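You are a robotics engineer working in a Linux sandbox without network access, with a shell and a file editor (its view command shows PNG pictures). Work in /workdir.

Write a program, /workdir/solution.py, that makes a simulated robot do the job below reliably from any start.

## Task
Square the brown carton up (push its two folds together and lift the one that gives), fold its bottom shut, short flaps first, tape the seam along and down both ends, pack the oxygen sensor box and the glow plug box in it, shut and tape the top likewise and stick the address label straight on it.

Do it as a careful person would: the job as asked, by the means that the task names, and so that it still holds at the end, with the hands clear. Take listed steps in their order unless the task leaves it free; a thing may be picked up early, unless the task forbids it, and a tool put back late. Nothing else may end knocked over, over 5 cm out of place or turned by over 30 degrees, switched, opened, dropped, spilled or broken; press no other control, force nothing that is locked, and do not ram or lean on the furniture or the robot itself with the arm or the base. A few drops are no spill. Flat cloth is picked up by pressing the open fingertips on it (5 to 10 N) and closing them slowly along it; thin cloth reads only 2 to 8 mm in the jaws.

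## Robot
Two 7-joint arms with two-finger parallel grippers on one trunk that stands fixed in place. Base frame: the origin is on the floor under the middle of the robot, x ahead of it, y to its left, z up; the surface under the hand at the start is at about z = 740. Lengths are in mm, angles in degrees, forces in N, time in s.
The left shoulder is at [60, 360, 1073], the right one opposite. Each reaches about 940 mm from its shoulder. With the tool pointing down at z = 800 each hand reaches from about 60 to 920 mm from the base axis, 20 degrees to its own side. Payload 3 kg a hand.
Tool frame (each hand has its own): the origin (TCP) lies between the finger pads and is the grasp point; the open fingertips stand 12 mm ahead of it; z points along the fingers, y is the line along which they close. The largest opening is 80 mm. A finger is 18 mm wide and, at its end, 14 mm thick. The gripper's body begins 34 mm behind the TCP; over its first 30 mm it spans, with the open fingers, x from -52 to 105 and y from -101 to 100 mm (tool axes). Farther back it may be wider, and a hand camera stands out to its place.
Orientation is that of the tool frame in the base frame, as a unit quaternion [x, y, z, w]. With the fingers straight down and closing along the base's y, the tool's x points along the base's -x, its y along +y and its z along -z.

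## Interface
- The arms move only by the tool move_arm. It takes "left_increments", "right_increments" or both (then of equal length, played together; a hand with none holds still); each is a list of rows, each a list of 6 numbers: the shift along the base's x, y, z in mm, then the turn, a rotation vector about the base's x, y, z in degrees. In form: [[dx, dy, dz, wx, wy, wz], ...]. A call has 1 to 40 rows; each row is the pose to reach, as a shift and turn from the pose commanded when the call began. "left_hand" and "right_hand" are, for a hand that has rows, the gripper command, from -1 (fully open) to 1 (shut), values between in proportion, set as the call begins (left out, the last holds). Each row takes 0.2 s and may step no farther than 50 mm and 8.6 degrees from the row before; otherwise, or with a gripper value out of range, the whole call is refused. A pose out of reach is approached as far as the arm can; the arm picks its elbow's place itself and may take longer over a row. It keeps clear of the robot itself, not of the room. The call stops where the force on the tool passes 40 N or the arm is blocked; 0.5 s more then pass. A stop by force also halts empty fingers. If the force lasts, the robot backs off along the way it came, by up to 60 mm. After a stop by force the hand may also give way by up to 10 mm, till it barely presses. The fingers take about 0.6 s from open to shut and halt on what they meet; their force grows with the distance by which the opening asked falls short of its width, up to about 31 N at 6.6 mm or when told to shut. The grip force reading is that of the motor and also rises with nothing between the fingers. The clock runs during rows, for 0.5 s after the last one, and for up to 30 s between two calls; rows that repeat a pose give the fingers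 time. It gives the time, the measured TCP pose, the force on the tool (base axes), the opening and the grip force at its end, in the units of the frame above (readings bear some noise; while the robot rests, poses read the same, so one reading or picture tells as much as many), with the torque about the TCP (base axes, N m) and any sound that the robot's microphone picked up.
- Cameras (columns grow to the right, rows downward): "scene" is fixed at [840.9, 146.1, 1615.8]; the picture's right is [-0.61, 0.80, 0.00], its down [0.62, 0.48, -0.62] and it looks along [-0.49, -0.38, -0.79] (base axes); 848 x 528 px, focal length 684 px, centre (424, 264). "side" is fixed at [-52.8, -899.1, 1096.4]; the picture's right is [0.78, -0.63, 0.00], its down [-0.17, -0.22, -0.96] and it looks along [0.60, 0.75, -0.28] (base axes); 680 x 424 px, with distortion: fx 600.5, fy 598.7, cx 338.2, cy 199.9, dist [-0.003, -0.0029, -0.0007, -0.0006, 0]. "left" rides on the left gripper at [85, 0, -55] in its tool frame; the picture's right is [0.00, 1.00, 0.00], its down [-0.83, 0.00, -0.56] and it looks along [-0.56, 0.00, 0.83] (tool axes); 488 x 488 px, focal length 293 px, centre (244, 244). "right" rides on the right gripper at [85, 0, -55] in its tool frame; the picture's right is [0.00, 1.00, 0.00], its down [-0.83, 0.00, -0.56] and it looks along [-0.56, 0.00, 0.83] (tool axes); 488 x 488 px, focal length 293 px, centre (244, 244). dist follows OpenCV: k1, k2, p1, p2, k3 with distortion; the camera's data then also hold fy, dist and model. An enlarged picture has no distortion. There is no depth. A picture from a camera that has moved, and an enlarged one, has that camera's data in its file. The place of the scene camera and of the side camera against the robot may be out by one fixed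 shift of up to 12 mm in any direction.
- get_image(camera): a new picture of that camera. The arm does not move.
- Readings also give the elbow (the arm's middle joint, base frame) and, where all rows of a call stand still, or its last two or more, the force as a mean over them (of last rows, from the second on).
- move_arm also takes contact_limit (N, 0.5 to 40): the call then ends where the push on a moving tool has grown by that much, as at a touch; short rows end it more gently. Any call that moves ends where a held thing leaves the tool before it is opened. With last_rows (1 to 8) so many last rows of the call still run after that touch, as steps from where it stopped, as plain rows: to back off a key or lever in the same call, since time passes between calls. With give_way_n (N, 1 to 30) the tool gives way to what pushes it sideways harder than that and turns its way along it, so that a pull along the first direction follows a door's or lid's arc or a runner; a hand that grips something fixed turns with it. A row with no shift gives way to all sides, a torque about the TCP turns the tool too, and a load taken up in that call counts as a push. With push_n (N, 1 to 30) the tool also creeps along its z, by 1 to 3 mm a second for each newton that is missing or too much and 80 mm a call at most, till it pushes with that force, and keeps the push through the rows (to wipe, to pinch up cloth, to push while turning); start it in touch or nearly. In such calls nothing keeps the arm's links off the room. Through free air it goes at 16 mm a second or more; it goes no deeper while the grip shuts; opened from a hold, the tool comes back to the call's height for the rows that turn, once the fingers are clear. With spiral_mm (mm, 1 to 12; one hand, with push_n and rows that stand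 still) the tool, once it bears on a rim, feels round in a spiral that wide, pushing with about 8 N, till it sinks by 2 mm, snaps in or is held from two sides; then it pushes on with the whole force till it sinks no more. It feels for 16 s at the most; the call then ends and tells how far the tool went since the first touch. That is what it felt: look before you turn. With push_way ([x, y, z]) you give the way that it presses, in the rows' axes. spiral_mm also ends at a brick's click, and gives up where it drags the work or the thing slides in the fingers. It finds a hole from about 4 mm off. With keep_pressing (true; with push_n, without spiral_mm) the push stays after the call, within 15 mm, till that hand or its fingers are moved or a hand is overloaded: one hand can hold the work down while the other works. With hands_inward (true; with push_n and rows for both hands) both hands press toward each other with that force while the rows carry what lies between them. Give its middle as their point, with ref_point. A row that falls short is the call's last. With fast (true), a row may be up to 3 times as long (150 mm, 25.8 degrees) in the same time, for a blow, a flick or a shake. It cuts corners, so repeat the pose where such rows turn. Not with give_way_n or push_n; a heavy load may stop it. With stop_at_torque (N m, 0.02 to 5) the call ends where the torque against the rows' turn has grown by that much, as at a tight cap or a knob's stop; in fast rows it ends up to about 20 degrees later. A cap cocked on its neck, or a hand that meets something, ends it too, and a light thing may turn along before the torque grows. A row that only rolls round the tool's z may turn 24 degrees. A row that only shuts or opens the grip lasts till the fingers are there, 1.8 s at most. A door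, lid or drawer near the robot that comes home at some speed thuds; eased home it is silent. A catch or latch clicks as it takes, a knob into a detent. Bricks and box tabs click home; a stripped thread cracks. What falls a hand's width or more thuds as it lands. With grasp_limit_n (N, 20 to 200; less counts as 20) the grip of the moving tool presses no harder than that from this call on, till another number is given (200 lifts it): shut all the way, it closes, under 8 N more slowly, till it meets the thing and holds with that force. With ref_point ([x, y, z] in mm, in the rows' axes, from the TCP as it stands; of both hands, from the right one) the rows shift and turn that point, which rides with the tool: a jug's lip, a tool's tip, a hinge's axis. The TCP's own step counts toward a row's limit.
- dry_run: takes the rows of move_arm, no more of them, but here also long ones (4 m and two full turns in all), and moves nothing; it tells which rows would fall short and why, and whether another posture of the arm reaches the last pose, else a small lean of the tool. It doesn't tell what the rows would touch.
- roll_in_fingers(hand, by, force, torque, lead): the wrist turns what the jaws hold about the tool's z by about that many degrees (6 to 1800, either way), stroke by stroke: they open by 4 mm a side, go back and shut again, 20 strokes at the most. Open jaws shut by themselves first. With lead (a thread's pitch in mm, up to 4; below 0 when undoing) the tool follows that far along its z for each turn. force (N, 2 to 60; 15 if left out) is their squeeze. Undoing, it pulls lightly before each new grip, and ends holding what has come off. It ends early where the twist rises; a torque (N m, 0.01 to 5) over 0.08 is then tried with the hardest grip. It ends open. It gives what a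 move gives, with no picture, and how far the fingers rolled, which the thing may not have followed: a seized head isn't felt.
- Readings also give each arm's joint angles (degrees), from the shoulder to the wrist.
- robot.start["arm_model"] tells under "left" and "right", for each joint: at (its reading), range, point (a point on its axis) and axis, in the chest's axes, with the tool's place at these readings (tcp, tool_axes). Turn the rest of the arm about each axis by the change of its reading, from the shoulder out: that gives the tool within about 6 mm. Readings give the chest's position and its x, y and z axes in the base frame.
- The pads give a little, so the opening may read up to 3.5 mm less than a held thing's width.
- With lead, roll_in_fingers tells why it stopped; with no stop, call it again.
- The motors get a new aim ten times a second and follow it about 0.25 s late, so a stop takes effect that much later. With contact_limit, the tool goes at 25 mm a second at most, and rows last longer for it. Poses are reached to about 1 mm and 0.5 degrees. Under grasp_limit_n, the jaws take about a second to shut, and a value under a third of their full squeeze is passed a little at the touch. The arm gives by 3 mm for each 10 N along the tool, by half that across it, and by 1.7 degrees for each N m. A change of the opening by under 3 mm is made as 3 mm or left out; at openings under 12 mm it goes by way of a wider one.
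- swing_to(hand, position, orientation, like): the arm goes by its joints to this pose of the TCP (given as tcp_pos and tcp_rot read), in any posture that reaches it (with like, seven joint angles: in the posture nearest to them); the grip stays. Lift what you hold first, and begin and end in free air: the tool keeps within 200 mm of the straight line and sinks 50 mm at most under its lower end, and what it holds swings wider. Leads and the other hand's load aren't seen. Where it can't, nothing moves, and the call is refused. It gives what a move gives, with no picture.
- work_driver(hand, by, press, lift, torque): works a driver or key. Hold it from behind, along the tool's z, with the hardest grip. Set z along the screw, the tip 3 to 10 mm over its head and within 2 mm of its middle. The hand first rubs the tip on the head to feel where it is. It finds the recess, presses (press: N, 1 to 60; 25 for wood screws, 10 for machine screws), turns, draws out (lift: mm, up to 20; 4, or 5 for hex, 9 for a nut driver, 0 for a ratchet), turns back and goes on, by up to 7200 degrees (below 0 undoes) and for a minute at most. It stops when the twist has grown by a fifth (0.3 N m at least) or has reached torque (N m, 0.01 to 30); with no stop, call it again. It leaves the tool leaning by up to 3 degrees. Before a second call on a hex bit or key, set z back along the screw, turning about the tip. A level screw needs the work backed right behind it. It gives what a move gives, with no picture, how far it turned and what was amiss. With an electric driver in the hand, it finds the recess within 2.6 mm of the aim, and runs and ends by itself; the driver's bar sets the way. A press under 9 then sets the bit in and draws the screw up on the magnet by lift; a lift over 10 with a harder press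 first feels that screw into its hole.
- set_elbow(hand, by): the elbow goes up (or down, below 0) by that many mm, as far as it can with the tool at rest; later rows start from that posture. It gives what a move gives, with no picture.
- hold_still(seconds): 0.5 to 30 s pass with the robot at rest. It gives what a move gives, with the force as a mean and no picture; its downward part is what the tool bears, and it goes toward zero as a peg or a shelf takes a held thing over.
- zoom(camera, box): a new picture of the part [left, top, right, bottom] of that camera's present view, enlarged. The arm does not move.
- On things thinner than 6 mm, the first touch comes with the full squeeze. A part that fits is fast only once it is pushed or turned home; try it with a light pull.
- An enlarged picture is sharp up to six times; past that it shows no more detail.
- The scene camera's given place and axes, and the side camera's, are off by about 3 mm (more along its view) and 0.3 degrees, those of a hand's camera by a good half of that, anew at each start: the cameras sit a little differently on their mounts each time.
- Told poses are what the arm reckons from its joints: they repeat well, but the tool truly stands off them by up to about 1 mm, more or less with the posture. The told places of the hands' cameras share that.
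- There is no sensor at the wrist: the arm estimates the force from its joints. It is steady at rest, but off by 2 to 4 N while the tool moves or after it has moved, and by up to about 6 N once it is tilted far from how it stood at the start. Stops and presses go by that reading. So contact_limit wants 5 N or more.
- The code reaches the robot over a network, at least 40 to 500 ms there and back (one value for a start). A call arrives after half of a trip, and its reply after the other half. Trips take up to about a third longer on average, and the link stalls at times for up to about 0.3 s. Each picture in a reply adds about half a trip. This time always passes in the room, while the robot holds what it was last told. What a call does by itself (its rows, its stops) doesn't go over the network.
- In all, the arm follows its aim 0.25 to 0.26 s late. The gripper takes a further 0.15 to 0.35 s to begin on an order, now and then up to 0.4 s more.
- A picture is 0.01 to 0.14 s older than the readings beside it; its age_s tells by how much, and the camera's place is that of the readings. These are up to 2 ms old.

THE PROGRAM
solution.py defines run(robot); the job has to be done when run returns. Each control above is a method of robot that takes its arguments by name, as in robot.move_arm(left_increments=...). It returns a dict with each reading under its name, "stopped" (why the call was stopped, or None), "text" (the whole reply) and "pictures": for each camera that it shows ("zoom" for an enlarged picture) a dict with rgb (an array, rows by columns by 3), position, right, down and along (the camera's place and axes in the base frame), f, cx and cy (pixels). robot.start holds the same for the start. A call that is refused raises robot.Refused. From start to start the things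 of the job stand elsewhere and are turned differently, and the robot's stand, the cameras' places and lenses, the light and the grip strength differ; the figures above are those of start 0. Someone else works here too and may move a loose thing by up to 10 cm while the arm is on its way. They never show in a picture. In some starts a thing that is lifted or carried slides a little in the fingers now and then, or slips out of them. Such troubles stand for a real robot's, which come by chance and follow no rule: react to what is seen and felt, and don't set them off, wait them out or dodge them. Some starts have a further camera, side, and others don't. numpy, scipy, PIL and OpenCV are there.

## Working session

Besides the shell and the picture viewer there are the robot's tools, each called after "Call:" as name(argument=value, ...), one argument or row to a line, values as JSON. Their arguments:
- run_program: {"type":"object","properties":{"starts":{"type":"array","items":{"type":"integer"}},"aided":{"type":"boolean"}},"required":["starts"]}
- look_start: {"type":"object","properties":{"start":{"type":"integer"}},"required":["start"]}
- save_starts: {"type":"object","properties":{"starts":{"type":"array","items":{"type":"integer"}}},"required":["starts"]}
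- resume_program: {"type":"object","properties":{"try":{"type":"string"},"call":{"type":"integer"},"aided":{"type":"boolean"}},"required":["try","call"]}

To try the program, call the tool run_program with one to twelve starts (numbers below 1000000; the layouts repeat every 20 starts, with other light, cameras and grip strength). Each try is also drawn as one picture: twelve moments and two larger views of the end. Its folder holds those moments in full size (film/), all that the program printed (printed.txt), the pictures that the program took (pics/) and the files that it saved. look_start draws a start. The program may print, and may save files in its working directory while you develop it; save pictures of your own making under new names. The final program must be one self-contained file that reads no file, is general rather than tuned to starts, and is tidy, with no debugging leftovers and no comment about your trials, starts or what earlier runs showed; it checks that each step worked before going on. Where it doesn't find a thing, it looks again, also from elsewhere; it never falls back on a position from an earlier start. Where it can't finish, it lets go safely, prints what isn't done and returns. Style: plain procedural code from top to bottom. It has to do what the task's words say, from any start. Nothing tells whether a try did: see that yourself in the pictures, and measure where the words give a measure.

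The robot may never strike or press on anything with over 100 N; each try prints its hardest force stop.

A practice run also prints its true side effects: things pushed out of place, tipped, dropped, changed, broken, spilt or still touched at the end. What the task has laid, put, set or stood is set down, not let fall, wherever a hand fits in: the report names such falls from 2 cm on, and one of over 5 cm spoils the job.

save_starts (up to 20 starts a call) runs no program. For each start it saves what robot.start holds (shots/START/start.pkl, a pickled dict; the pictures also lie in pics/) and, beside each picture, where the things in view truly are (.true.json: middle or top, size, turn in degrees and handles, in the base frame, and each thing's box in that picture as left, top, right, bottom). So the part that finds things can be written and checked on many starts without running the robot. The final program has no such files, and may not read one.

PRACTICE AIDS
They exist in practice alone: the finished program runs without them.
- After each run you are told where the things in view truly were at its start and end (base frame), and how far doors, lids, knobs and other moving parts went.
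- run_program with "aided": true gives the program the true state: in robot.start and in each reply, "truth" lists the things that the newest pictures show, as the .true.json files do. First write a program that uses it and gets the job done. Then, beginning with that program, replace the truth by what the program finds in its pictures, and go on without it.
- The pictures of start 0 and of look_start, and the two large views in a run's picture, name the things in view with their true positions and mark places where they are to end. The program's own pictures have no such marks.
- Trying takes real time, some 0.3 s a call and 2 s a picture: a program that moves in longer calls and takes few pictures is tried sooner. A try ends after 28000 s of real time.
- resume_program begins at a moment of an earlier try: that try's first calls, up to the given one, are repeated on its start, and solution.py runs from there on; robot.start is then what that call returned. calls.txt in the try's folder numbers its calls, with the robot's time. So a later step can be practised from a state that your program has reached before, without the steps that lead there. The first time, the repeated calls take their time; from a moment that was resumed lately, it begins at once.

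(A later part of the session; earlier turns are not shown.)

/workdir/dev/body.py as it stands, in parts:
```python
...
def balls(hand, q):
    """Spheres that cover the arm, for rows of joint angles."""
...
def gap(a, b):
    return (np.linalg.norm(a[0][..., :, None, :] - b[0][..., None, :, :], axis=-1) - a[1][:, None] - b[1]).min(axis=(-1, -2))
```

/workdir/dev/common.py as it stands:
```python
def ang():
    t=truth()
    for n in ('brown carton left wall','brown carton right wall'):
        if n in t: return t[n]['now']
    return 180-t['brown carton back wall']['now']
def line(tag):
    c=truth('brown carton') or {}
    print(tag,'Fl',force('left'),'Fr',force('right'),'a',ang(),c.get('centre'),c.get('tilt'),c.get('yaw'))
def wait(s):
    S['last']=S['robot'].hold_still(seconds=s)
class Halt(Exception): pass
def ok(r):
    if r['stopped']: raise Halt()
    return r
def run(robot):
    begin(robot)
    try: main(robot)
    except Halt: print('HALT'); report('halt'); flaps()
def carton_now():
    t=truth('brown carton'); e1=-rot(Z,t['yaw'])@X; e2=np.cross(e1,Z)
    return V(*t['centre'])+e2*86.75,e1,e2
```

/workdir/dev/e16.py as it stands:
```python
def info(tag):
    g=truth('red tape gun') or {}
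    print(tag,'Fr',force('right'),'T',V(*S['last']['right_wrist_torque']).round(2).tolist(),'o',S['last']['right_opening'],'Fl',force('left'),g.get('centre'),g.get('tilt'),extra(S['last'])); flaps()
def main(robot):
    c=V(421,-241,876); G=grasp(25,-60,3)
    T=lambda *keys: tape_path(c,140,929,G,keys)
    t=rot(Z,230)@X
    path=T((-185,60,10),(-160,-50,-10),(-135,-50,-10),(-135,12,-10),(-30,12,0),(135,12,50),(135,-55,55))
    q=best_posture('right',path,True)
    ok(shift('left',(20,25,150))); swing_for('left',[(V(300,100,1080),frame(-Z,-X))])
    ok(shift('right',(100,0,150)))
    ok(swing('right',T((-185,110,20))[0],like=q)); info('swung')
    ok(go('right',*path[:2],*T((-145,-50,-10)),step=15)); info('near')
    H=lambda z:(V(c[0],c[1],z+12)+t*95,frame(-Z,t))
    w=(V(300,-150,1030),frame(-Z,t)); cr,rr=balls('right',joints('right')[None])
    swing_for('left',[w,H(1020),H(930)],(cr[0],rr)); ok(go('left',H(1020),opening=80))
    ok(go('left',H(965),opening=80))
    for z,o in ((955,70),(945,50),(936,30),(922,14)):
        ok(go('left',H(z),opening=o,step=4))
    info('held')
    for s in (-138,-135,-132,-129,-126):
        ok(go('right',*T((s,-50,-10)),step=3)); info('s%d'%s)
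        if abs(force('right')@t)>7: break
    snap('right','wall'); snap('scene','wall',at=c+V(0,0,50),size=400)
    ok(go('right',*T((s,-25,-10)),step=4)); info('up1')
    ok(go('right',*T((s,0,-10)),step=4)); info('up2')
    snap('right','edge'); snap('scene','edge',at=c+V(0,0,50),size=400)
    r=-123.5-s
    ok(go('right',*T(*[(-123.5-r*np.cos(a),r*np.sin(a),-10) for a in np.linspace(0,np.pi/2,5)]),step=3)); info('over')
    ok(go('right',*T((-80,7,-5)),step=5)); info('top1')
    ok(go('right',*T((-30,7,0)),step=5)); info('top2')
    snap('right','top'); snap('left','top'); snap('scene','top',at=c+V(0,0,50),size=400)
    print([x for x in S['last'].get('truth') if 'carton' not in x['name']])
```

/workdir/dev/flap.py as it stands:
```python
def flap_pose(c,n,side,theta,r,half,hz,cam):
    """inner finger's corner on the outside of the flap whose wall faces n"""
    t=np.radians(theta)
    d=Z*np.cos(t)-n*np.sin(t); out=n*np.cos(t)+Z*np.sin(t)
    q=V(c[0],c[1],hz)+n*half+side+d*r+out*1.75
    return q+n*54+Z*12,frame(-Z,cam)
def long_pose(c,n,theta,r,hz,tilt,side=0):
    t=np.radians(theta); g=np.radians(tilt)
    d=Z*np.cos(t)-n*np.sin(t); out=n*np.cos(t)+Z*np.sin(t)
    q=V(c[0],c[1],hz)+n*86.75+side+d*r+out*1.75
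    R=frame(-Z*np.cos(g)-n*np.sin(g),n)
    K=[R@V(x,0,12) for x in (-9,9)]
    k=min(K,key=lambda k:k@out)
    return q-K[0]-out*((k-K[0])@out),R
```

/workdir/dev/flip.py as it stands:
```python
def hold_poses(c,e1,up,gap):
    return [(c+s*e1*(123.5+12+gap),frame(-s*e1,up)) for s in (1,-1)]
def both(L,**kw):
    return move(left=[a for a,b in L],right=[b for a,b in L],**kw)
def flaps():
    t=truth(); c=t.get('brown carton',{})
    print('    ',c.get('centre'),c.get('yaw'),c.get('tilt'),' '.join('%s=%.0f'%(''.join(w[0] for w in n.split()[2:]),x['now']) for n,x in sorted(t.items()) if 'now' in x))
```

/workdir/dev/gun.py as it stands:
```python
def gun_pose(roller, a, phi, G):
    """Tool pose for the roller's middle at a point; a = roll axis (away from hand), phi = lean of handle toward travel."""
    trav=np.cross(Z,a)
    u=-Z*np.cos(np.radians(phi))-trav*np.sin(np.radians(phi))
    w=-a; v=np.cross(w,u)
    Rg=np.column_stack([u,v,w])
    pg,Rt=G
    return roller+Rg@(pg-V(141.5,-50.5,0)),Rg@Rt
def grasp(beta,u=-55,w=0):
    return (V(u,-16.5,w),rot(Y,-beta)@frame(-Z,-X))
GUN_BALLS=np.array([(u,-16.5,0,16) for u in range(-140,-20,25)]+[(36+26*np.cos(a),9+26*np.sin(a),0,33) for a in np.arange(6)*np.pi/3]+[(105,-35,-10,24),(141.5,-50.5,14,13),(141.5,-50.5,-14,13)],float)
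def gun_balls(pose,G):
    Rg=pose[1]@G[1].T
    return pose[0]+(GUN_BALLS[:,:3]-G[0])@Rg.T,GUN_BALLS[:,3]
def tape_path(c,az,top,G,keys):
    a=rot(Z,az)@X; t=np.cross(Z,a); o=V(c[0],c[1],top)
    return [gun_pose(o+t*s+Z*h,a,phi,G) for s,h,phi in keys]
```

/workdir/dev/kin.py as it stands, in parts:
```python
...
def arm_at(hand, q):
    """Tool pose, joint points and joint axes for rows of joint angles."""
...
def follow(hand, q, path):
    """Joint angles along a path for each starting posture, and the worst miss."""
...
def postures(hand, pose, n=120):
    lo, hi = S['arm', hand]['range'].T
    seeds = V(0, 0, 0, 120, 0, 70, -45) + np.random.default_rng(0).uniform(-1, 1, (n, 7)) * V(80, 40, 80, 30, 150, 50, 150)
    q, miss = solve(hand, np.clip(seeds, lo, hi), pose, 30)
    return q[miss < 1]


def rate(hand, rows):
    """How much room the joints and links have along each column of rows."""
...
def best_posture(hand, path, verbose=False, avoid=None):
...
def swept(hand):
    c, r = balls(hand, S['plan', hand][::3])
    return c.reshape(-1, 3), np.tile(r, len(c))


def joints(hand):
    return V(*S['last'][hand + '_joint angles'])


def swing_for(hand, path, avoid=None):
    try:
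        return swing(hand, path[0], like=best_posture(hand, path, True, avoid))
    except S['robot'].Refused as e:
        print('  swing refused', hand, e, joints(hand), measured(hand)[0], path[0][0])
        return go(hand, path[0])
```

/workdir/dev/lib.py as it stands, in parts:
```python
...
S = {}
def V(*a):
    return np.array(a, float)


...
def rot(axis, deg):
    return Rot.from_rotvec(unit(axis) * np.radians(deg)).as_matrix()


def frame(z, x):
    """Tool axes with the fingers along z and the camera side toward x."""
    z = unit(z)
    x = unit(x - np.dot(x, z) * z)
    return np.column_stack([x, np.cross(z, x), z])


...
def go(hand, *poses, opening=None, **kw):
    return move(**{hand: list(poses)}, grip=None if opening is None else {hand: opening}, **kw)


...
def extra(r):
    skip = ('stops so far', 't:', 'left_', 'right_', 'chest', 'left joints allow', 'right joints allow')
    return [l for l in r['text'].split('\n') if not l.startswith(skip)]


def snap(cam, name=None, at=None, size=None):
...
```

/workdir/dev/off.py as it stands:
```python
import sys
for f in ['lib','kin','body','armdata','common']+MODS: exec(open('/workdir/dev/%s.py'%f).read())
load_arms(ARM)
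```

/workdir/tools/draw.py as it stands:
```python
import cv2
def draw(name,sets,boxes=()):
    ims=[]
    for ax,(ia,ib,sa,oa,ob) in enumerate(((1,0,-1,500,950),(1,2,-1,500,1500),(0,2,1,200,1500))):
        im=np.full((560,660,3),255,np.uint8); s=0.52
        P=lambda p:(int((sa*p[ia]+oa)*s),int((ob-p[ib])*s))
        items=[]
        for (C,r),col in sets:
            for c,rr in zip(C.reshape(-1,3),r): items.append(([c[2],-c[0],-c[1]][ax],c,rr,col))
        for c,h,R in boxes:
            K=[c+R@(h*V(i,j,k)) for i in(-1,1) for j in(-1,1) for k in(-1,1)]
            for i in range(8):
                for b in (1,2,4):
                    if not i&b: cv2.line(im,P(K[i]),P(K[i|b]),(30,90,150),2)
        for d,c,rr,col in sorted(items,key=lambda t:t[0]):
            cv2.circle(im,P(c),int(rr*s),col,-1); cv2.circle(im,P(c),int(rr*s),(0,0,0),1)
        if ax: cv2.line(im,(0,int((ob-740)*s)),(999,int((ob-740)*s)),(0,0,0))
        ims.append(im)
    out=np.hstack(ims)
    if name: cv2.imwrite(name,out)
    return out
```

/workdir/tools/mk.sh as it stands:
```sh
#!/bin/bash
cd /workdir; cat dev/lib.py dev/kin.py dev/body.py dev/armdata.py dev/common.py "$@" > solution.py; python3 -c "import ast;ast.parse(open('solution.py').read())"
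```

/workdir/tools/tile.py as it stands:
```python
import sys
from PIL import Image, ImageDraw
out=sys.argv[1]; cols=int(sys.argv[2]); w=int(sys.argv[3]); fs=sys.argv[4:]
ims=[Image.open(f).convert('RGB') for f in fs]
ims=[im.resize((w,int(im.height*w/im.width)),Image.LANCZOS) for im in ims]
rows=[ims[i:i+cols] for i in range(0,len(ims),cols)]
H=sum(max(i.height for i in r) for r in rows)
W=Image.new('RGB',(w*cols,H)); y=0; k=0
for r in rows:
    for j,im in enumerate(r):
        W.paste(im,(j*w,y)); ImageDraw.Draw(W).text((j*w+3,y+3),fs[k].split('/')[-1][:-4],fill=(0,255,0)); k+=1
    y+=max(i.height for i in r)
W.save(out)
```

Call:
resume_program(
  try="030_start4",
  call=80,
  aided=true,
)

```text
start 4: the program ran to its end; ended at 227 s after 4 calls; force stops 0; side effects: none; picture: runs/033_start4/film.png
truly, at the start (base frame, mm): brown carton middle [370.0, -165.0, 742.0], turned -90.0 degrees; oxygen sensor box middle [310.0, 40.0, 760.0], turned -2.0 degrees; brown carton inside top [325.0, -165.0, 828.0], turned -90.0 degrees; glow plug box middle [283.0, 150.0, 757.0], turned -118.0 degrees; address label middle [485.0, 90.0, 815.0], turned -90.0 degrees; brown carton back top flap middle [464.0, -335.0, 752.0], turned to 0.0 degrees (shut 90.0, open 0.0); leaflet middle [769.0, -250.0, 873.0], turned -90.0 degrees; brown carton back wall middle [370.0, -335.0, 752.0], turned to 178.0 degrees (shut 90.0, open 0.0); red tape gun middle [384.0, -586.0, 769.0], turned 10.0 degrees; brown carton front top flap middle [464.0, -165.0, 742.0], turned to 0.0 degrees (shut 90.0, open 0.0); label feeder middle [511.0, 90.0, 777.0], turned -90.0 degrees; brown carton left top flap middle [460.0, -130.0, 749.0], turned to 0.0 degrees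 (shut 90.0, open 0.0); brown carton back bottom flap middle [276.0, -335.0, 752.0], turned to 0.0 degrees (shut 90.0, open 0.0); brown carton left wall middle [370.0, -130.0, 749.0], turned to 2.0 degrees (shut 90.0, open 0.0); brown carton front bottom flap middle [276.0, -165.0, 742.0], turned to 0.0 degrees (shut 90.0, open 0.0)
truly, at the end (base frame, mm): brown carton middle [354.0, -185.0, 876.0], turned -130.0 degrees; oxygen sensor box middle [310.0, 40.0, 760.0], turned -2.0 degrees; brown carton inside top [421.0, -240.0, 921.0], turned -130.0 degrees; glow plug box middle [283.0, 150.0, 757.0], turned -118.0 degrees; address label middle [485.0, 90.0, 815.0], turned -90.0 degrees; brown carton front bottom flap middle [380.0, -206.0, 954.0], turned to 51.1 degrees (shut 90.0, open 0.0); brown carton left bottom flap middle [471.0, -180.0, 925.0], turned to 87.5 degrees (shut 90.0, open 0.0); label feeder middle [511.0, 90.0, 777.0], turned -90.0 degrees; brown carton left wall middle [499.0, -147.0, 876.0], turned to 89.7 degrees (shut 90.0, open 0.0); brown carton back bottom flap middle [462.0, -274.0, 954.0], turned to 51.9 degrees (shut 90.0, open 0.0); brown carton right bottom flap middle [371.0, -301.0, 925.0], turned to 87.7 degrees (shut 90.0, open 0.0); brown carton right wall middle [343.0, -334.0, 876.0], turned to 89.7 degrees (shut 90.0, open 0.0); brown carton front top flap middle [355.0, -185.0, 783.0], turned to 0.8 degrees (shut 90.0, open 0.0); brown carton back wall middle [488.0, -296.0, 876.0], turned to 90.3 degrees (shut 90.0, open 0.0); brown carton left top flap middle [499.0, -147.0, 787.0], turned to 0.0 degrees (shut 90.0, open 0.0)
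truly, parts that move: brown carton back top flap turns from 90 (shut) to 0 (open) degrees: 0 at the start, 0 to 0.8 on the way, 0.8 at the end; brown carton back wall turns from 90 (shut) to 0 (open) degrees: 178 at the start, 90.3 to 178 on the way, 90.3 at the end; brown carton front top flap turns from 90 (shut) to 0 (open) degrees: 0 at the start, 0 to 0.8 on the way, 0.8 at the end; brown carton left top flap turns from 90 (shut) to 0 (open) degrees: 0 at the start, 0 to 0 on the way, 0 at the end; brown carton back bottom flap turns from 90 (shut) to 0 (open) degrees: 0 at the start, 0 to 51.9 on the way, 51.9 at the end; brown carton left wall turns from 90 (shut) to 0 (open) degrees: 2 at the start, 2 to 89.7 on the way, 89.7 at the end; brown carton front bottom flap turns from 90 (shut) to 0 (open) degrees: 0 at the start, 0 to 51.1 on the way, 51.1 at the end; brown carton left bottom flap turns from 90 (shut) to 0 (open) degrees: 87.5 at the start, 87.5 to 87.5 on the way, 87.5 at the end
    right score 11.4 miss 0.0 room 0 [ -0.  16.  11.  91.  51. 112.  47.] -> [-22.  -5. -24. 145.  16. 114. -45.]
    left score 16.4 miss 0.0 room 0 [ 23. -38.  22. 151.  15.  66.  35.] -> [ 23. -38.  22. 151.  15.  66.  35.]
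  swing stopped stopped (right hand): the held thing left the tool; the commanded pose is now the measured one
HALT
halt t=227 | l p[ 301.  101. 1080.] F[1.8 1.1 1.5] o44.8 | r p[ 451. -587. 1175.] F[0.2 0.4 1.9] o0.0 ['heard: thud', 'stopped (right hand): the held thing left the tool; the commanded pose is now the measured one']
     [354.0, -185.0, 876.0] -130.0 90 bbf=52 bw=90 fbf=51 ftf=1 lbf=88 ltf=0 lw=90 rbf=88 rw=90
```

```bash
cd /workdir; ls runs/033*/film; tail -5 runs/033*/calls.txt; tail -5 runs/032*/calls.txt
```

```text
00_217s.png
01_217s.png
02_217s.png
03_217s.png
04_217s.png
05_217s.png
06_227s.png
07_227s.png
08_227s.png
09_227s.png
10_227s.png
11_227s.png
80 217.8 s get_image
81 219.8 s move_arm
82 223.1 s swing_to
83 225.1 s move_arm
84 226.7 s swing_to
79 217.5 s move_arm
80 217.8 s get_image
81 220.1 s move_arm
82 223.8 s swing_to
83 225.8 s move_arm
```

View /workdir/runs/033_start4/film.png

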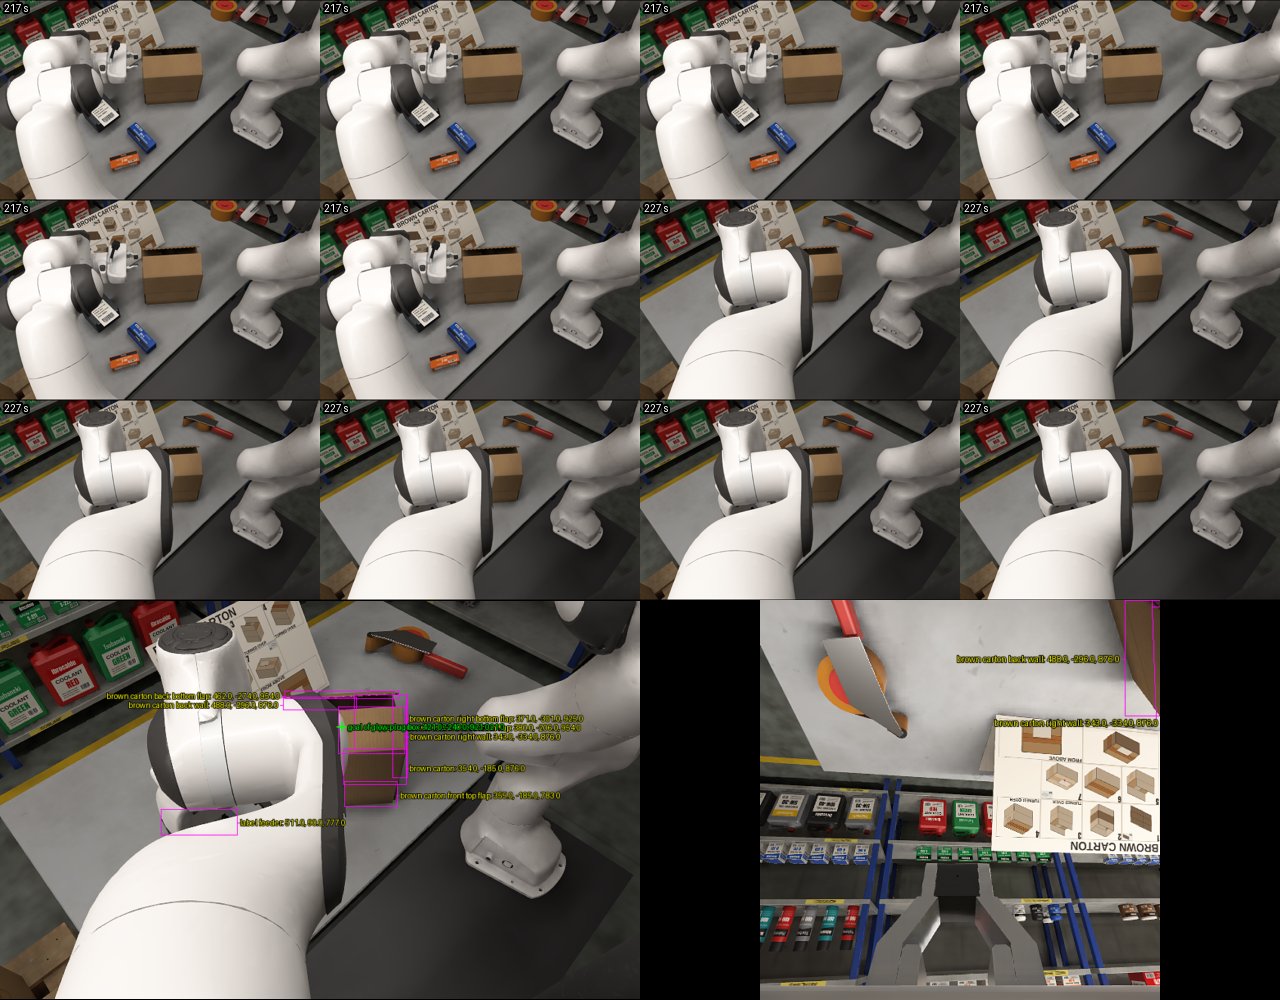

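```bash
cd /workdir
python3 - <<'E'
s=open('dev/e16.py').read()
a=s.index("    q=best_posture('right',path,True)"); b=s.index("    ok(go('right',*path[:2]")
s=s[:a]+"    ok(go('left',(S['left'][0]+V(-20,110,10),S['left'][1]),(S['left'][0]+V(-170,200,60),S['left'][1]))); swing_for('left',[(V(300,100,1050),frame(-Z,-X))])\n"+s[b:]
open('dev/e16.py','w').write(s)
E
tools/mk.sh dev/flip.py dev/flap.py dev/gun.py dev/e16.py
```

```text
(no output)
```

Call:
resume_program(
  try="032_start4",
  call=82,
  aided=true,
)

```text
start 4: the program ran to its end; ended at 269 s after 28 calls; force stops 0; side effects: order gun is still touched; picture: runs/034_start4/film.png
truly, at the start (base frame, mm): brown carton middle [370.0, -165.0, 742.0], turned -90.0 degrees; oxygen sensor box middle [310.0, 40.0, 760.0], turned -2.0 degrees; brown carton inside top [325.0, -165.0, 828.0], turned -90.0 degrees; glow plug box middle [283.0, 150.0, 757.0], turned -118.0 degrees; address label middle [485.0, 90.0, 815.0], turned -90.0 degrees; brown carton back top flap middle [464.0, -335.0, 752.0], turned to 0.0 degrees (shut 90.0, open 0.0); leaflet middle [769.0, -250.0, 873.0], turned -90.0 degrees; brown carton back wall middle [370.0, -335.0, 752.0], turned to 178.0 degrees (shut 90.0, open 0.0); red tape gun middle [384.0, -586.0, 769.0], turned 10.0 degrees; brown carton front top flap middle [464.0, -165.0, 742.0], turned to 0.0 degrees (shut 90.0, open 0.0); label feeder middle [511.0, 90.0, 777.0], turned -90.0 degrees; brown carton left top flap middle [460.0, -130.0, 749.0], turned to 0.0 degrees (shut 90.0, open 0.0); brown carton back bottom flap middle [276.0, -335.0, 752.0], turned to 0.0 degrees (shut 90.0, open 0.0); brown carton left wall middle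 [370.0, -130.0, 749.0], turned to 2.0 degrees (shut 90.0, open 0.0); brown carton front bottom flap middle [276.0, -165.0, 742.0], turned to 0.0 degrees (shut 90.0, open 0.0)
truly, at the end (base frame, mm): brown carton middle [301.0, -264.0, 876.0], turned -123.0 degrees; oxygen sensor box middle [310.0, 40.0, 760.0], turned -2.0 degrees; brown carton inside top [374.0, -311.0, 921.0], turned -123.0 degrees; glow plug box middle [283.0, 150.0, 757.0], turned -118.0 degrees; address label middle [485.0, 90.0, 815.0], turned -90.0 degrees; red tape gun middle [474.0, -179.0, 1078.0], turned -148.0 degrees; brown carton front bottom flap middle [329.0, -282.0, 955.0], turned to 50.3 degrees (shut 90.0, open 0.0); brown carton left bottom flap middle [418.0, -245.0, 924.0], turned to 88.6 degrees (shut 90.0, open 0.0); brown carton back bottom flap middle [419.0, -339.0, 954.0], turned to 51.9 degrees (shut 90.0, open 0.0); brown carton left wall middle [441.0, -208.0, 876.0], turned to 90.5 degrees (shut 90.0, open 0.0); brown carton right bottom flap middle [331.0, -376.0, 925.0], turned to 87.8 degrees (shut 90.0, open 0.0); brown carton front top flap middle [302.0, -264.0, 783.0], turned to 0.7 degrees (shut 90.0, open 0.0); brown carton left top flap middle [441.0, -208.0, 787.0], turned to 0.0 degrees (shut 90.0, open 0.0); brown carton right top flap middle [308.0, -413.0, 787.0], turned to 0.0 degrees (shut 90.0, open 0.0); label feeder middle [511.0, 90.0, 777.0], turned -90.0 degrees; leaflet middle [769.0, -250.0, 873.0], turned -90.0 degrees
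truly, parts that move: brown carton back top flap turns from 90 (shut) to 0 (open) degrees: 0 at the start, 0 to 0.8 on the way, 0.8 at the end; brown carton back wall turns from 90 (shut) to 0 (open) degrees: 178 at the start, 89.5 to 178 on the way, 89.5 at the end; brown carton front top flap turns from 90 (shut) to 0 (open) degrees: 0 at the start, 0 to 0.8 on the way, 0.7 at the end; brown carton left top flap turns from 90 (shut) to 0 (open) degrees: 0 at the start, 0 to 0 on the way, 0 at the end; brown carton back bottom flap turns from 90 (shut) to 0 (open) degrees: 0 at the start, 0 to 51.9 on the way, 51.9 at the end; brown carton left wall turns from 90 (shut) to 0 (open) degrees: 2 at the start, 2 to 90.5 on the way, 90.5 at the end; brown carton front bottom flap turns from 90 (shut) to 0 (open) degrees: 0 at the start, 0 to 51.1 on the way, 50.3 at the end; brown carton left bottom flap turns from 90 (shut) to 0 (open) degrees: 87.5 at the start, 87.5 to 88.6 on the way, 88.6 at the end
0 fbf=51 ftf=1 lbf=88 ltf=0 lw=90 rbf=88 rtf=0 rw=90
s-135 Fr [-0.5  1.8  0.7] T [-0.56, -0.45, 0.21] o 22.0 Fl [0.7 1.8 0.3] [557.0, -80.0, 1010.0] 90 []
     [354.0, -185.0, 876.0] -130.0 90 bbf=52 bw=90 fbf=51 ftf=1 lbf=88 ltf=0 lw=90 rbf=88 rtf=0 rw=90
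s-132 Fr [-0.4  2.2  0.3] T [-0.56, -0.6, 0.04] o 22.0 Fl [0.8 1.9 0.4] [554.0, -83.0, 1011.0] 90 []
     [351.0, -188.0, 876.0] -130.0 90 bbf=52 bw=90 fbf=51 ftf=1 lbf=88 ltf=0 lw=90 rbf=88 rtf=0 rw=90
s-129 Fr [ 0.3  2.2 -0.3] T [-0.5, -0.44, 0.3] o 22.0 Fl [0.7 1.8 0.3] [552.0, -85.0, 1010.0] 90 []
     [350.0, -190.0, 876.0] -130.0 90 bbf=52 bw=90 fbf=51 ftf=1 lbf=88 ltf=0 lw=90 rbf=88 rtf=0 rw=90
s-126 Fr [ 0.8  1.5 -0.5] T [-0.53, -0.17, 0.22] o 22.0 Fl [0.8 1.8 0.3] [551.0, -87.0, 1010.0] 90 []
     [348.0, -192.0, 876.0] -130.0 90 bbf=52 bw=90 fbf=51 ftf=1 lbf=88 ltf=0 lw=90 rbf=88 rtf=0 rw=90
up1 Fr [ 1.2  2.3 -0.3] T [-0.48, -0.33, 0.3] o 22.0 Fl [1.  1.7 0.3] [550.0, -88.0, 1035.0] 90 []
     [347.0, -193.0, 876.0] -130.0 90 bbf=52 bw=90 fbf=51 ftf=1 lbf=88 ltf=0 lw=90 rbf=88 rtf=0 rw=90
up2 Fr [ 0.5  2.  -1.8] T [-0.4, -0.37, 0.29] o 22.0 Fl [0.9 1.7 0.4] [550.0, -88.0, 1060.0] 90 []
     [347.0, -193.0, 876.0] -130.0 90 bbf=52 bw=90 fbf=51 ftf=1 lbf=88 ltf=0 lw=90 rbf=88 rtf=0 rw=90
over Fr [ 0.7  2.1 -0.2] T [-0.37, -0.55, 0.29] o 22.0 Fl [0.9 1.8 0.3] [548.0, -89.0, 1063.0] 90 []
     [347.0, -193.0, 876.0] -130.0 90 bbf=52 bw=90 fbf=51 ftf=1 lbf=88 ltf=0 lw=90 rbf=88 rtf=0 rw=90
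top1 Fr [-0.6  2.5  1.5] T [-0.65, -0.28, 0.16] o 22.0 Fl [0.7 1.3 0.1] [513.0, -132.0, 1073.0] 90 []
     [331.0, -212.0, 876.0] -130.0 90 bbf=52 bw=90 fbf=51 ftf=1 lbf=88 ltf=0 lw=90 rbf=88 rtf=0 rw=90
top2 Fr [0.6 2.  3.1] T [-0.39, -0.31, 0.19] o 22.0 Fl [ 0.7  1.5 -0.2] [474.0, -179.0, 1078.0] 90 []
     [301.0, -264.0, 876.0] -123.0 90 bbf=52 bw=90 fbf=50 ftf=1 lbf=88 ltf=0 lw=90 rbf=88 rtf=0 rw=90
[{'name': 'oxygen sensor box', 'centre': [310.0, 40.0, 760.0], 'size': [130.0, 50.0, 40.0], 'yaw': -2.0, 'tilt': 0, 'foot_top_z': [740.0, 780.0]}, {'name': 'glow plug box', 'centre': [283.0, 150.0, 757.0], 'size': [110.0, 45.0, 35.0], 'yaw': -118.0, 'tilt': 0, 'foot_top_z': [740.0, 775.0]}, {'name': 'address label', 'centre': [485.0, 90.0, 815.0], 'size': [76.0, 114.0, 0.0], 'yaw': -90.0, 'tilt': 0, 'foot_top_z': [814.0, 816.0]}, {'name': 'red tape gun', 'centre': [474.0, -179.0, 1078.0], 'size': [307.0, 125.0, 58.0], 'yaw': -153.0, 'tilt': 90, 'foot_top_z': [924.0, 1233.0], 'handles': [[463.0, -192.0, 1172.0]]}]
```

```bash
cd /workdir; head -12 runs/034*/printed.txt | cut -c1-420; cat runs/034*/calls.txt | sed -n 82,96p | tr '\n' ';'; python3 tools/tile.py out/t.png 3 520 runs/034*/v0[1356]*.png runs/034*/v0[47]*.png
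```

```text
    left score 16.6 miss 0.0 room 0 [ 23. -36.  23. 154.  15.  61.  35.] -> [ 23. -36.  23. 154.  15.  61.  35.]
near Fr [ 0.1  1.9 -0.5] T [-0.36, -0.28, 0.17] o 22.0 Fl [0.3 0.7 1.5] [562.0, -72.0, 1010.0] 90 []
     [354.0, -185.0, 876.0] -130.0 90 bbf=52 btf=1 bw=90 fbf=51 lbf=88 ltf=0 lw=90 rbf=88
    left score -40.7 miss 0.1 room -37 [-42. -21. 101. 117.  24.  60.  98.] -> [-81. -54. 129.  74.  41.  71.  97.]
  short left [ 314.2 -188.5 1029.8] [ 359.9 -313.8 1032. ] ['left hand out of reach, approached as far as the arm can: row 2 (row 2: the arm would meet the other arm; short by 29.0 mm and 0.0 degrees)']
  short left [ 314.1 -188.4 1030. ] [ 359.9 -313.8  977. ] ['left hand out of reach, approached as far as the arm can: row 1 (row 1: the arm would meet the other arm; short by 29.0 mm and 0.0 degrees)']
  short left [ 314.7 -189.3 1029.9] [ 359.9 -313.8  967. ] ['left hand out of reach, approached as far as the arm can: row 2 (row 2: the arm would meet the other arm; short by 7.0 mm and 0.0 degrees)']
  short left [ 314.7 -189.3 1029.9] [ 359.9 -313.8  957. ] ['left hand out of reach, approached as far as the arm can: row 1 (row 1: the arm would meet the other arm; short by 4.0 mm and 0.0 degrees)']
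  short left [ 314.8 -189.3 1029.8] [ 359.9 -313.8  948. ] ['left hand out of reach, approached as far as the arm can: row 1 (row 1: the arm would meet the other arm; short by 4.0 mm and 0.0 degrees)']
  short left [ 314.8 -189.3 1029.8] [ 358.8 -310.7  936.3] ['left hand out of reach, approached as far as the arm can: row 1 (row 1: the arm would meet the other arm; short by 4.0 mm and 0.0 degrees)']
held Fr [-0.7  2.1 -0.1] T [-0.52, -0.4, 0.14] o 22.0 Fl [0.8 2.  0.4] [562.0, -73.0, 1011.0] 90 ['left hand out of reach, approached as far as the arm can: row 1 (row 1: the arm would meet the other arm; short by 4.0 mm and 0.0 degrees)']
     [354.0, -185.0, 876.0] -130.0 90 bbf=52 bw=90 fbf=51 ftf=1 lbf=88 ltf=0 lw=90 rbf=88 rtf=0 rw=90
82 223.8 s swing_to;83 226.6 s move_arm;84 229.0 s swing_to;85 232.8 s move_arm;86 236.2 s swing_to;87 237.4 s move_arm;88 238.4 s move_arm;89 240.2 s move_arm;90 241.7 s move_arm;91 243.3 s move_arm;92 244.8 s move_arm;93 246.3 s move_arm;94 247.3 s move_arm;95 248.5 s move_arm;96 249.8 s move_arm;
```

View /workdir/out/t.png

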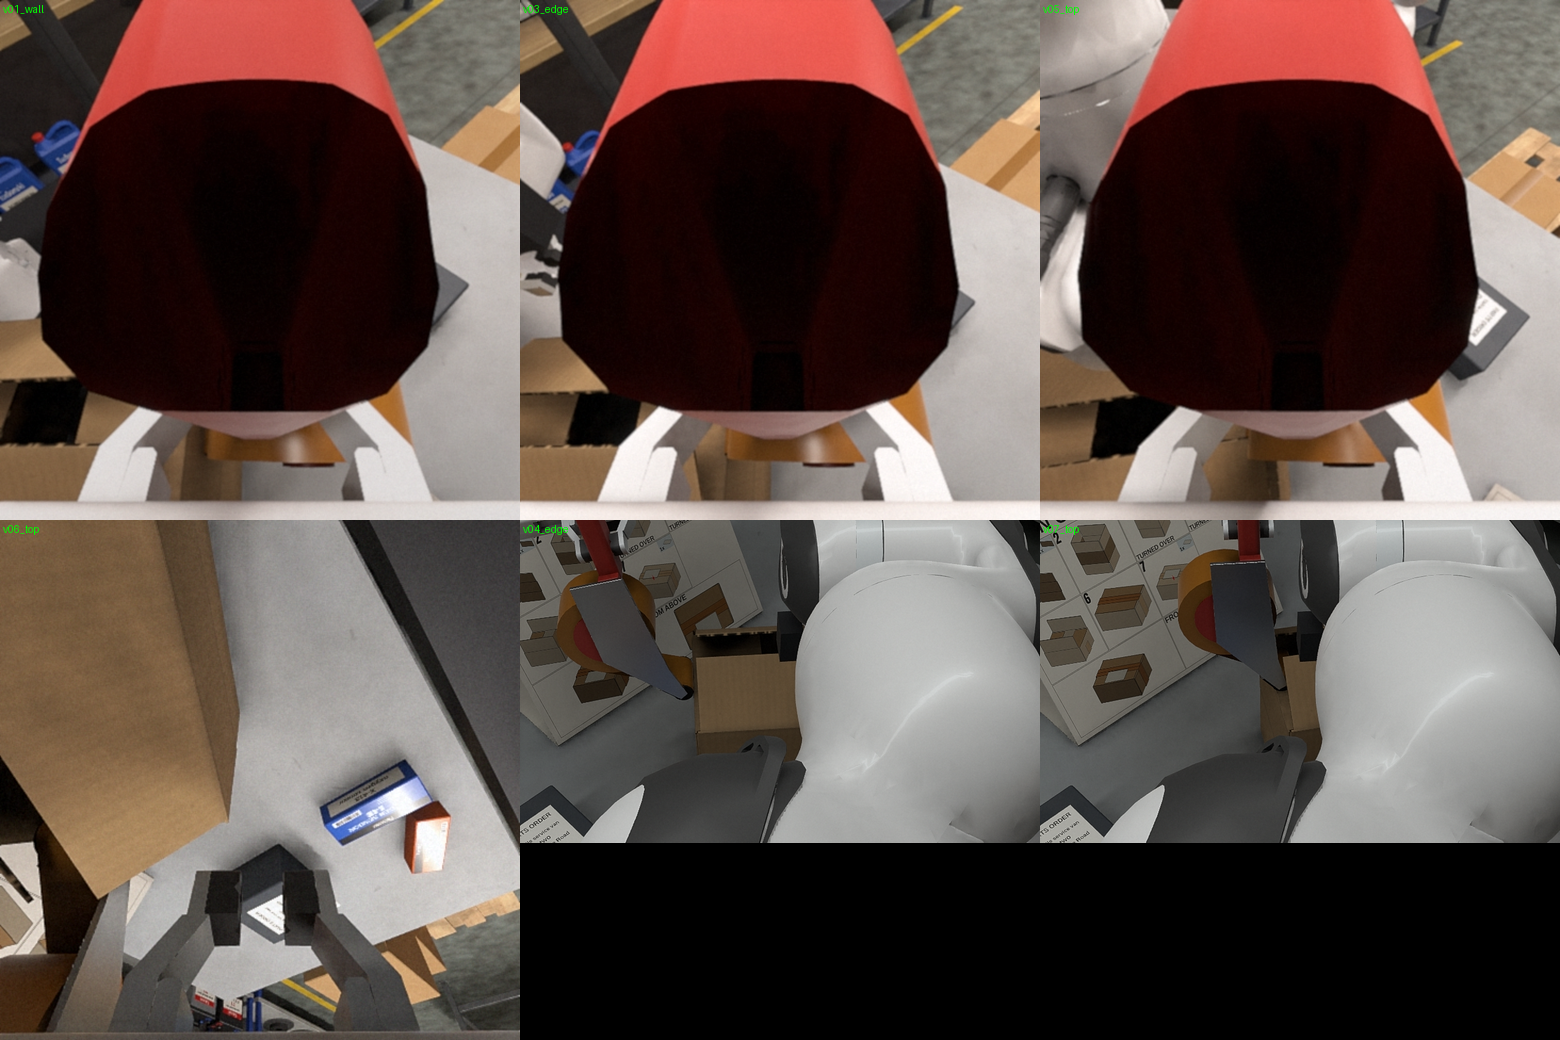

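```bash
cd /workdir
cat > out/o5.py <<'E'
MODS=['flip','gun']; exec(open('/workdir/dev/off.py').read()); exec(open('/workdir/tools/draw.py').read())
c=V(421,-241,876); G=grasp(25,-60,3); T=lambda *keys: tape_path(c,140,929,G,keys); t=rot(Z,230)@X
path=T((-185,60,10),(-160,-50,-10),(-135,-50,-10),(-135,12,-10),(-30,12,0),(135,12,50),(135,-55,55))
q=best_posture('right',path,True); rows,_=follow('right',q[None],path[:5]); S['plan','right']=rows[:,0]; B=swept('right')
H=lambda z:(V(c[0],c[1],z+12)+t*95,frame(-Z,-t))
for cam in (-t,t):
  H=lambda z:(V(c[0],c[1],z+12)+t*95,frame(-Z,cam))
  best_posture('left',[(V(300,-100,1010),frame(-Z,cam)),H(1000),H(925)],True,B)
  qs=postures('left',H(925),200); g=gap(balls('left',qs),(B[0][:len(B[0])//2],B[1][:len(B[0])//2])); sc=rate('left',qs[None])
  for i in np.argsort(-sc)[::12][:8]: print(qs[i].round(),sc[i].round(),g[i].round())
E
python3 out/o5.py
```

```text
    right score 11.4 miss 0.0 room 0 [ -0.  16.  11.  91.  51. 112.  47.] -> [-22.  -5. -24. 145.  16. 114. -45.]
    left score -17.3 miss 0.0 room -7 [ 37.  -1.  26. 129.   0.  52. -68.] -> [ 50.  44.  23.  76. -18.  63. -55.]
[ 48.  45.  25.  76. -19.  64. -55.] 6.0 52.0
[ 45.  46.  30.  76. -23.  64. -53.] 6.0 49.0
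[ 43.  47.  33.  75. -26.  65. -51.] 6.0 47.0
[ 41.  48.  36.  75. -28.  66. -50.] 6.0 46.0
[ 60.  42.   8.  76.  -6.  62. -61.] 6.0 52.0
[ 38.  50.  41.  75. -33.  67. -48.] 6.0 43.0
[ 71.  42.  -7.  76.   5.  62. -67.] 5.0 52.0
[ 34.  53.  49.  74. -40.  70. -45.] 5.0 39.0
    left score -26.2 miss 0.0 room -10 [-29. -25.  87. 128.  30.  58.  91.] -> [-80. -55. 128.  74.  43.  71.  96.]
[ 95.  50. -43.  75.  34.  68. 100.] 1.0 52.0
[ 89.  47. -33.  75.  26.  65. 103.] -1.0 52.0
[-74. -64. 113.  73.  58.  78.  92.] -2.0 52.0
[-71. -75.  99.  72.  73.  86.  88.] -4.0 52.0
[ 76.  43. -14.  76.  11.  62. 111.] -7.0 52.0
[ 65.  42.   2.  76.  -1.  62. 117.] -12.0 52.0
[-72. -91.  79.  72.  94. 100.  87.] -18.0 52.0
```

```bash
cd /workdir; python3 - <<'E'
s=open('dev/e16.py').read()
s=s.replace("frame(-Z,t)","frame(-Z,-t)").replace("V(300,-150,1030)","V(290,-130,1010)").replace("H(1020)","H(1000)").replace("(cr[0],rr))","None)")
s=s.replace("snap('right','wall'); ","").replace("snap('right','edge'); ","").replace("snap('right','top'); snap('left','top'); ","snap('side','top',at=c+V(0,0,50),size=400); ")
s=s.replace("    ok(go('left',(S['left'][0]+V(-20,110,10),S['left'][1]),(S['left'][0]+V(-170,200,60),S['left'][1]))); swing_for('left',[(V(300,100,1050),frame(-Z,-X))])\n","").replace("    ok(go('right',*path[:2],*T((-145,-50,-10)),step=15)); info('near')\n","")
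s=s.replace("    print([x for x in S['last'].get('truth') if 'carton' not in x['name']])","    print([x['name'] for x in S['last'].get('truth')])")
s=s.replace("extra(S['last'])); flaps()","extra(S['last']),end=''); flaps()")
open('dev/e16.py','w').write(s)
s=open('dev/common.py').read()
s=s.replace("if r['stopped']: raise Halt()","if r['stopped'] or 'out of reach' in r['text']: raise Halt()")
open('dev/common.py','w').write(s)
E
tools/mk.sh dev/flip.py dev/flap.py dev/gun.py dev/e16.py; ls shots/4/pics
```

```text
000_left.json
000_left.png
000_left.true.json
000_right.json
000_right.png
000_right.true.json
000_scene.json
000_scene.png
000_scene.true.json
000_side.json
000_side.png
000_side.true.json
```

Call:
resume_program(
  try="034_start4",
  call=85,
  aided=true,
)

```text
start 4: the program ran to its end; ended at 238 s after 2 calls; force stops 0; side effects: order gun is still touched; picture: runs/035_start4/film.png
truly, at the start (base frame, mm): brown carton middle [370.0, -165.0, 742.0], turned -90.0 degrees; oxygen sensor box middle [310.0, 40.0, 760.0], turned -2.0 degrees; brown carton inside top [325.0, -165.0, 828.0], turned -90.0 degrees; glow plug box middle [283.0, 150.0, 757.0], turned -118.0 degrees; address label middle [485.0, 90.0, 815.0], turned -90.0 degrees; brown carton back top flap middle [464.0, -335.0, 752.0], turned to 0.0 degrees (shut 90.0, open 0.0); leaflet middle [769.0, -250.0, 873.0], turned -90.0 degrees; brown carton back wall middle [370.0, -335.0, 752.0], turned to 178.0 degrees (shut 90.0, open 0.0); red tape gun middle [384.0, -586.0, 769.0], turned 10.0 degrees; brown carton front top flap middle [464.0, -165.0, 742.0], turned to 0.0 degrees (shut 90.0, open 0.0); label feeder middle [511.0, 90.0, 777.0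], turned -90.0 degrees; brown carton left top flap middle [460.0, -130.0, 749.0], turned to 0.0 degrees (shut 90.0, open 0.0); brown carton back bottom flap middle [276.0, -335.0, 752.0], turned to 0.0 degrees (shut 90.0, open 0.0); brown carton left wall middle [370.0, -130.0, 749.0], turned to 2.0 degrees (shut 90.0, open 0.0); brown carton front bottom flap middle [276.0, -165.0, 742.0], turned to 0.0 degrees (shut 90.0, open 0.0)
truly, at the end (base frame, mm): brown carton middle [354.0, -185.0, 876.0], turned -130.0 degrees; oxygen sensor box middle [310.0, 40.0, 760.0], turned -2.0 degrees; brown carton inside top [421.0, -240.0, 921.0], turned -130.0 degrees; glow plug box middle [283.0, 150.0, 757.0], turned -118.0 degrees; address label middle [485.0, 90.0, 815.0], turned -90.0 degrees; brown carton front bottom flap middle [380.0, -206.0, 954.0], turned to 51.1 degrees (shut 90.0, open 0.0); red tape gun middle [563.0, -72.0, 1010.0], turned -132.0 degrees; brown carton right bottom flap middle [371.0, -301.0, 925.0], turned to 87.7 degrees (shut 90.0, open 0.0); brown carton back bottom flap middle [462.0, -274.0, 954.0], turned to 51.9 degrees (shut 90.0, open 0.0); brown carton left bottom flap middle [471.0, -180.0, 925.0], turned to 87.5 degrees (shut 90.0, open 0.0); brown carton right wall middle [343.0, -334.0, 876.0], turned to 89.7 degrees (shut 90.0, open 0.0); brown carton left wall middle [499.0, -147.0, 876.0], turned to 89.7 degrees (shut 90.0, open 0.0); brown carton front top flap middle [355.0, -185.0, 783.0], turned to 0.8 degrees (shut 90.0, open 0.0); brown carton back wall middle [488.0, -296.0, 876.0], turned to 90.3 degrees (shut 90.0, open 0.0); brown carton right top flap middle [343.0, -334.0, 787.0], turned to 0.0 degrees (shut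 90.0, open 0.0); brown carton left top flap middle [499.0, -147.0, 787.0], turned to 0.0 degrees (shut 90.0, open 0.0)
truly, parts that move: brown carton back top flap turns from 90 (shut) to 0 (open) degrees: 0 at the start, 0 to 0.8 on the way, 0.8 at the end; brown carton back wall turns from 90 (shut) to 0 (open) degrees: 178 at the start, 90.3 to 178 on the way, 90.3 at the end; brown carton front top flap turns from 90 (shut) to 0 (open) degrees: 0 at the start, 0 to 0.8 on the way, 0.8 at the end; brown carton left top flap turns from 90 (shut) to 0 (open) degrees: 0 at the start, 0 to 0 on the way, 0 at the end; brown carton back bottom flap turns from 90 (shut) to 0 (open) degrees: 0 at the start, 0 to 51.9 on the way, 51.9 at the end; brown carton left wall turns from 90 (shut) to 0 (open) degrees: 2 at the start, 2 to 89.7 on the way, 89.7 at the end; brown carton front bottom flap turns from 90 (shut) to 0 (open) degrees: 0 at the start, 0 to 51.1 on the way, 51.1 at the end; brown carton left bottom flap turns from 90 (shut) to 0 (open) degrees: 87.5 at the start, 87.5 to 87.5 on the way, 87.5 at the end
    left score 6.5 miss 0.0 room 0 [ 39.   3.  26. 125.  -2.  53. -64.] -> [ 50.  44.  22.  76. -17.  64. -56.]
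  short left [ 315.9 -198.1 1010.9] [ 359.9 -313.8 1012. ] ['left hand out of reach, approached as far as the arm can: row 3 (row 3: the arm would meet the other arm; short by 26.0 mm and 0.0 degrees)']
HALT
halt t=238 | l p[ 316. -198. 1011.] F[0.8 1.6 0.4] o80.2 | r p[ 561.  -79. 1072.] F[-0.3  2.5 -0.3] o22.0 ['left hand out of reach, approached as far as the arm can: row 3 (row 3: the arm would meet the other arm; short by 26.0 mm and 0.0 degrees)']
     [354.0, -185.0, 876.0] -130.0 90 bbf=52 bw=90 fbf=51 ftf=1 lbf=88 ltf=0 lw=90 rbf=88 rtf=0 rw=90
```

```bash
cd /workdir; cat > dev/e17.py <<'E'
def main(robot):
    ql,qr=joints('left'),joints('right'); print(ql,qr,S['last']['left_elbow'],S['last']['right_elbow'])
    a=balls('left',ql[None]); b=balls('right',qr[None])
    D=np.linalg.norm(a[0][0][:,None]-b[0][0][None],axis=2)-a[1][:,None]-b[1]
    i,j=np.unravel_index(D.argmin(),D.shape); print(D.min(),i,j,a[0][0][i],b[0][0][j])
    for h,q in (('left',ql),('right',qr)): print(arm_at(h,q[None])[2][0].round().tolist())
    snap('side','s'); snap('scene','s')
    for d in ((30,-80,0),(30,-80,-30),(30,-80,-60),(30,-80,-90),(0,-40,0),(0,-20,0),(0,-10,0),(0,0,10),(0,0,30),(40,0,0)):
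        print(d,robot.dry_run(left_increments=[[*d,0,0,0]])['text'][:200])
E
tools/mk.sh dev/flip.py dev/flap.py dev/gun.py dev/e17.py
```

```text
(no output)
```

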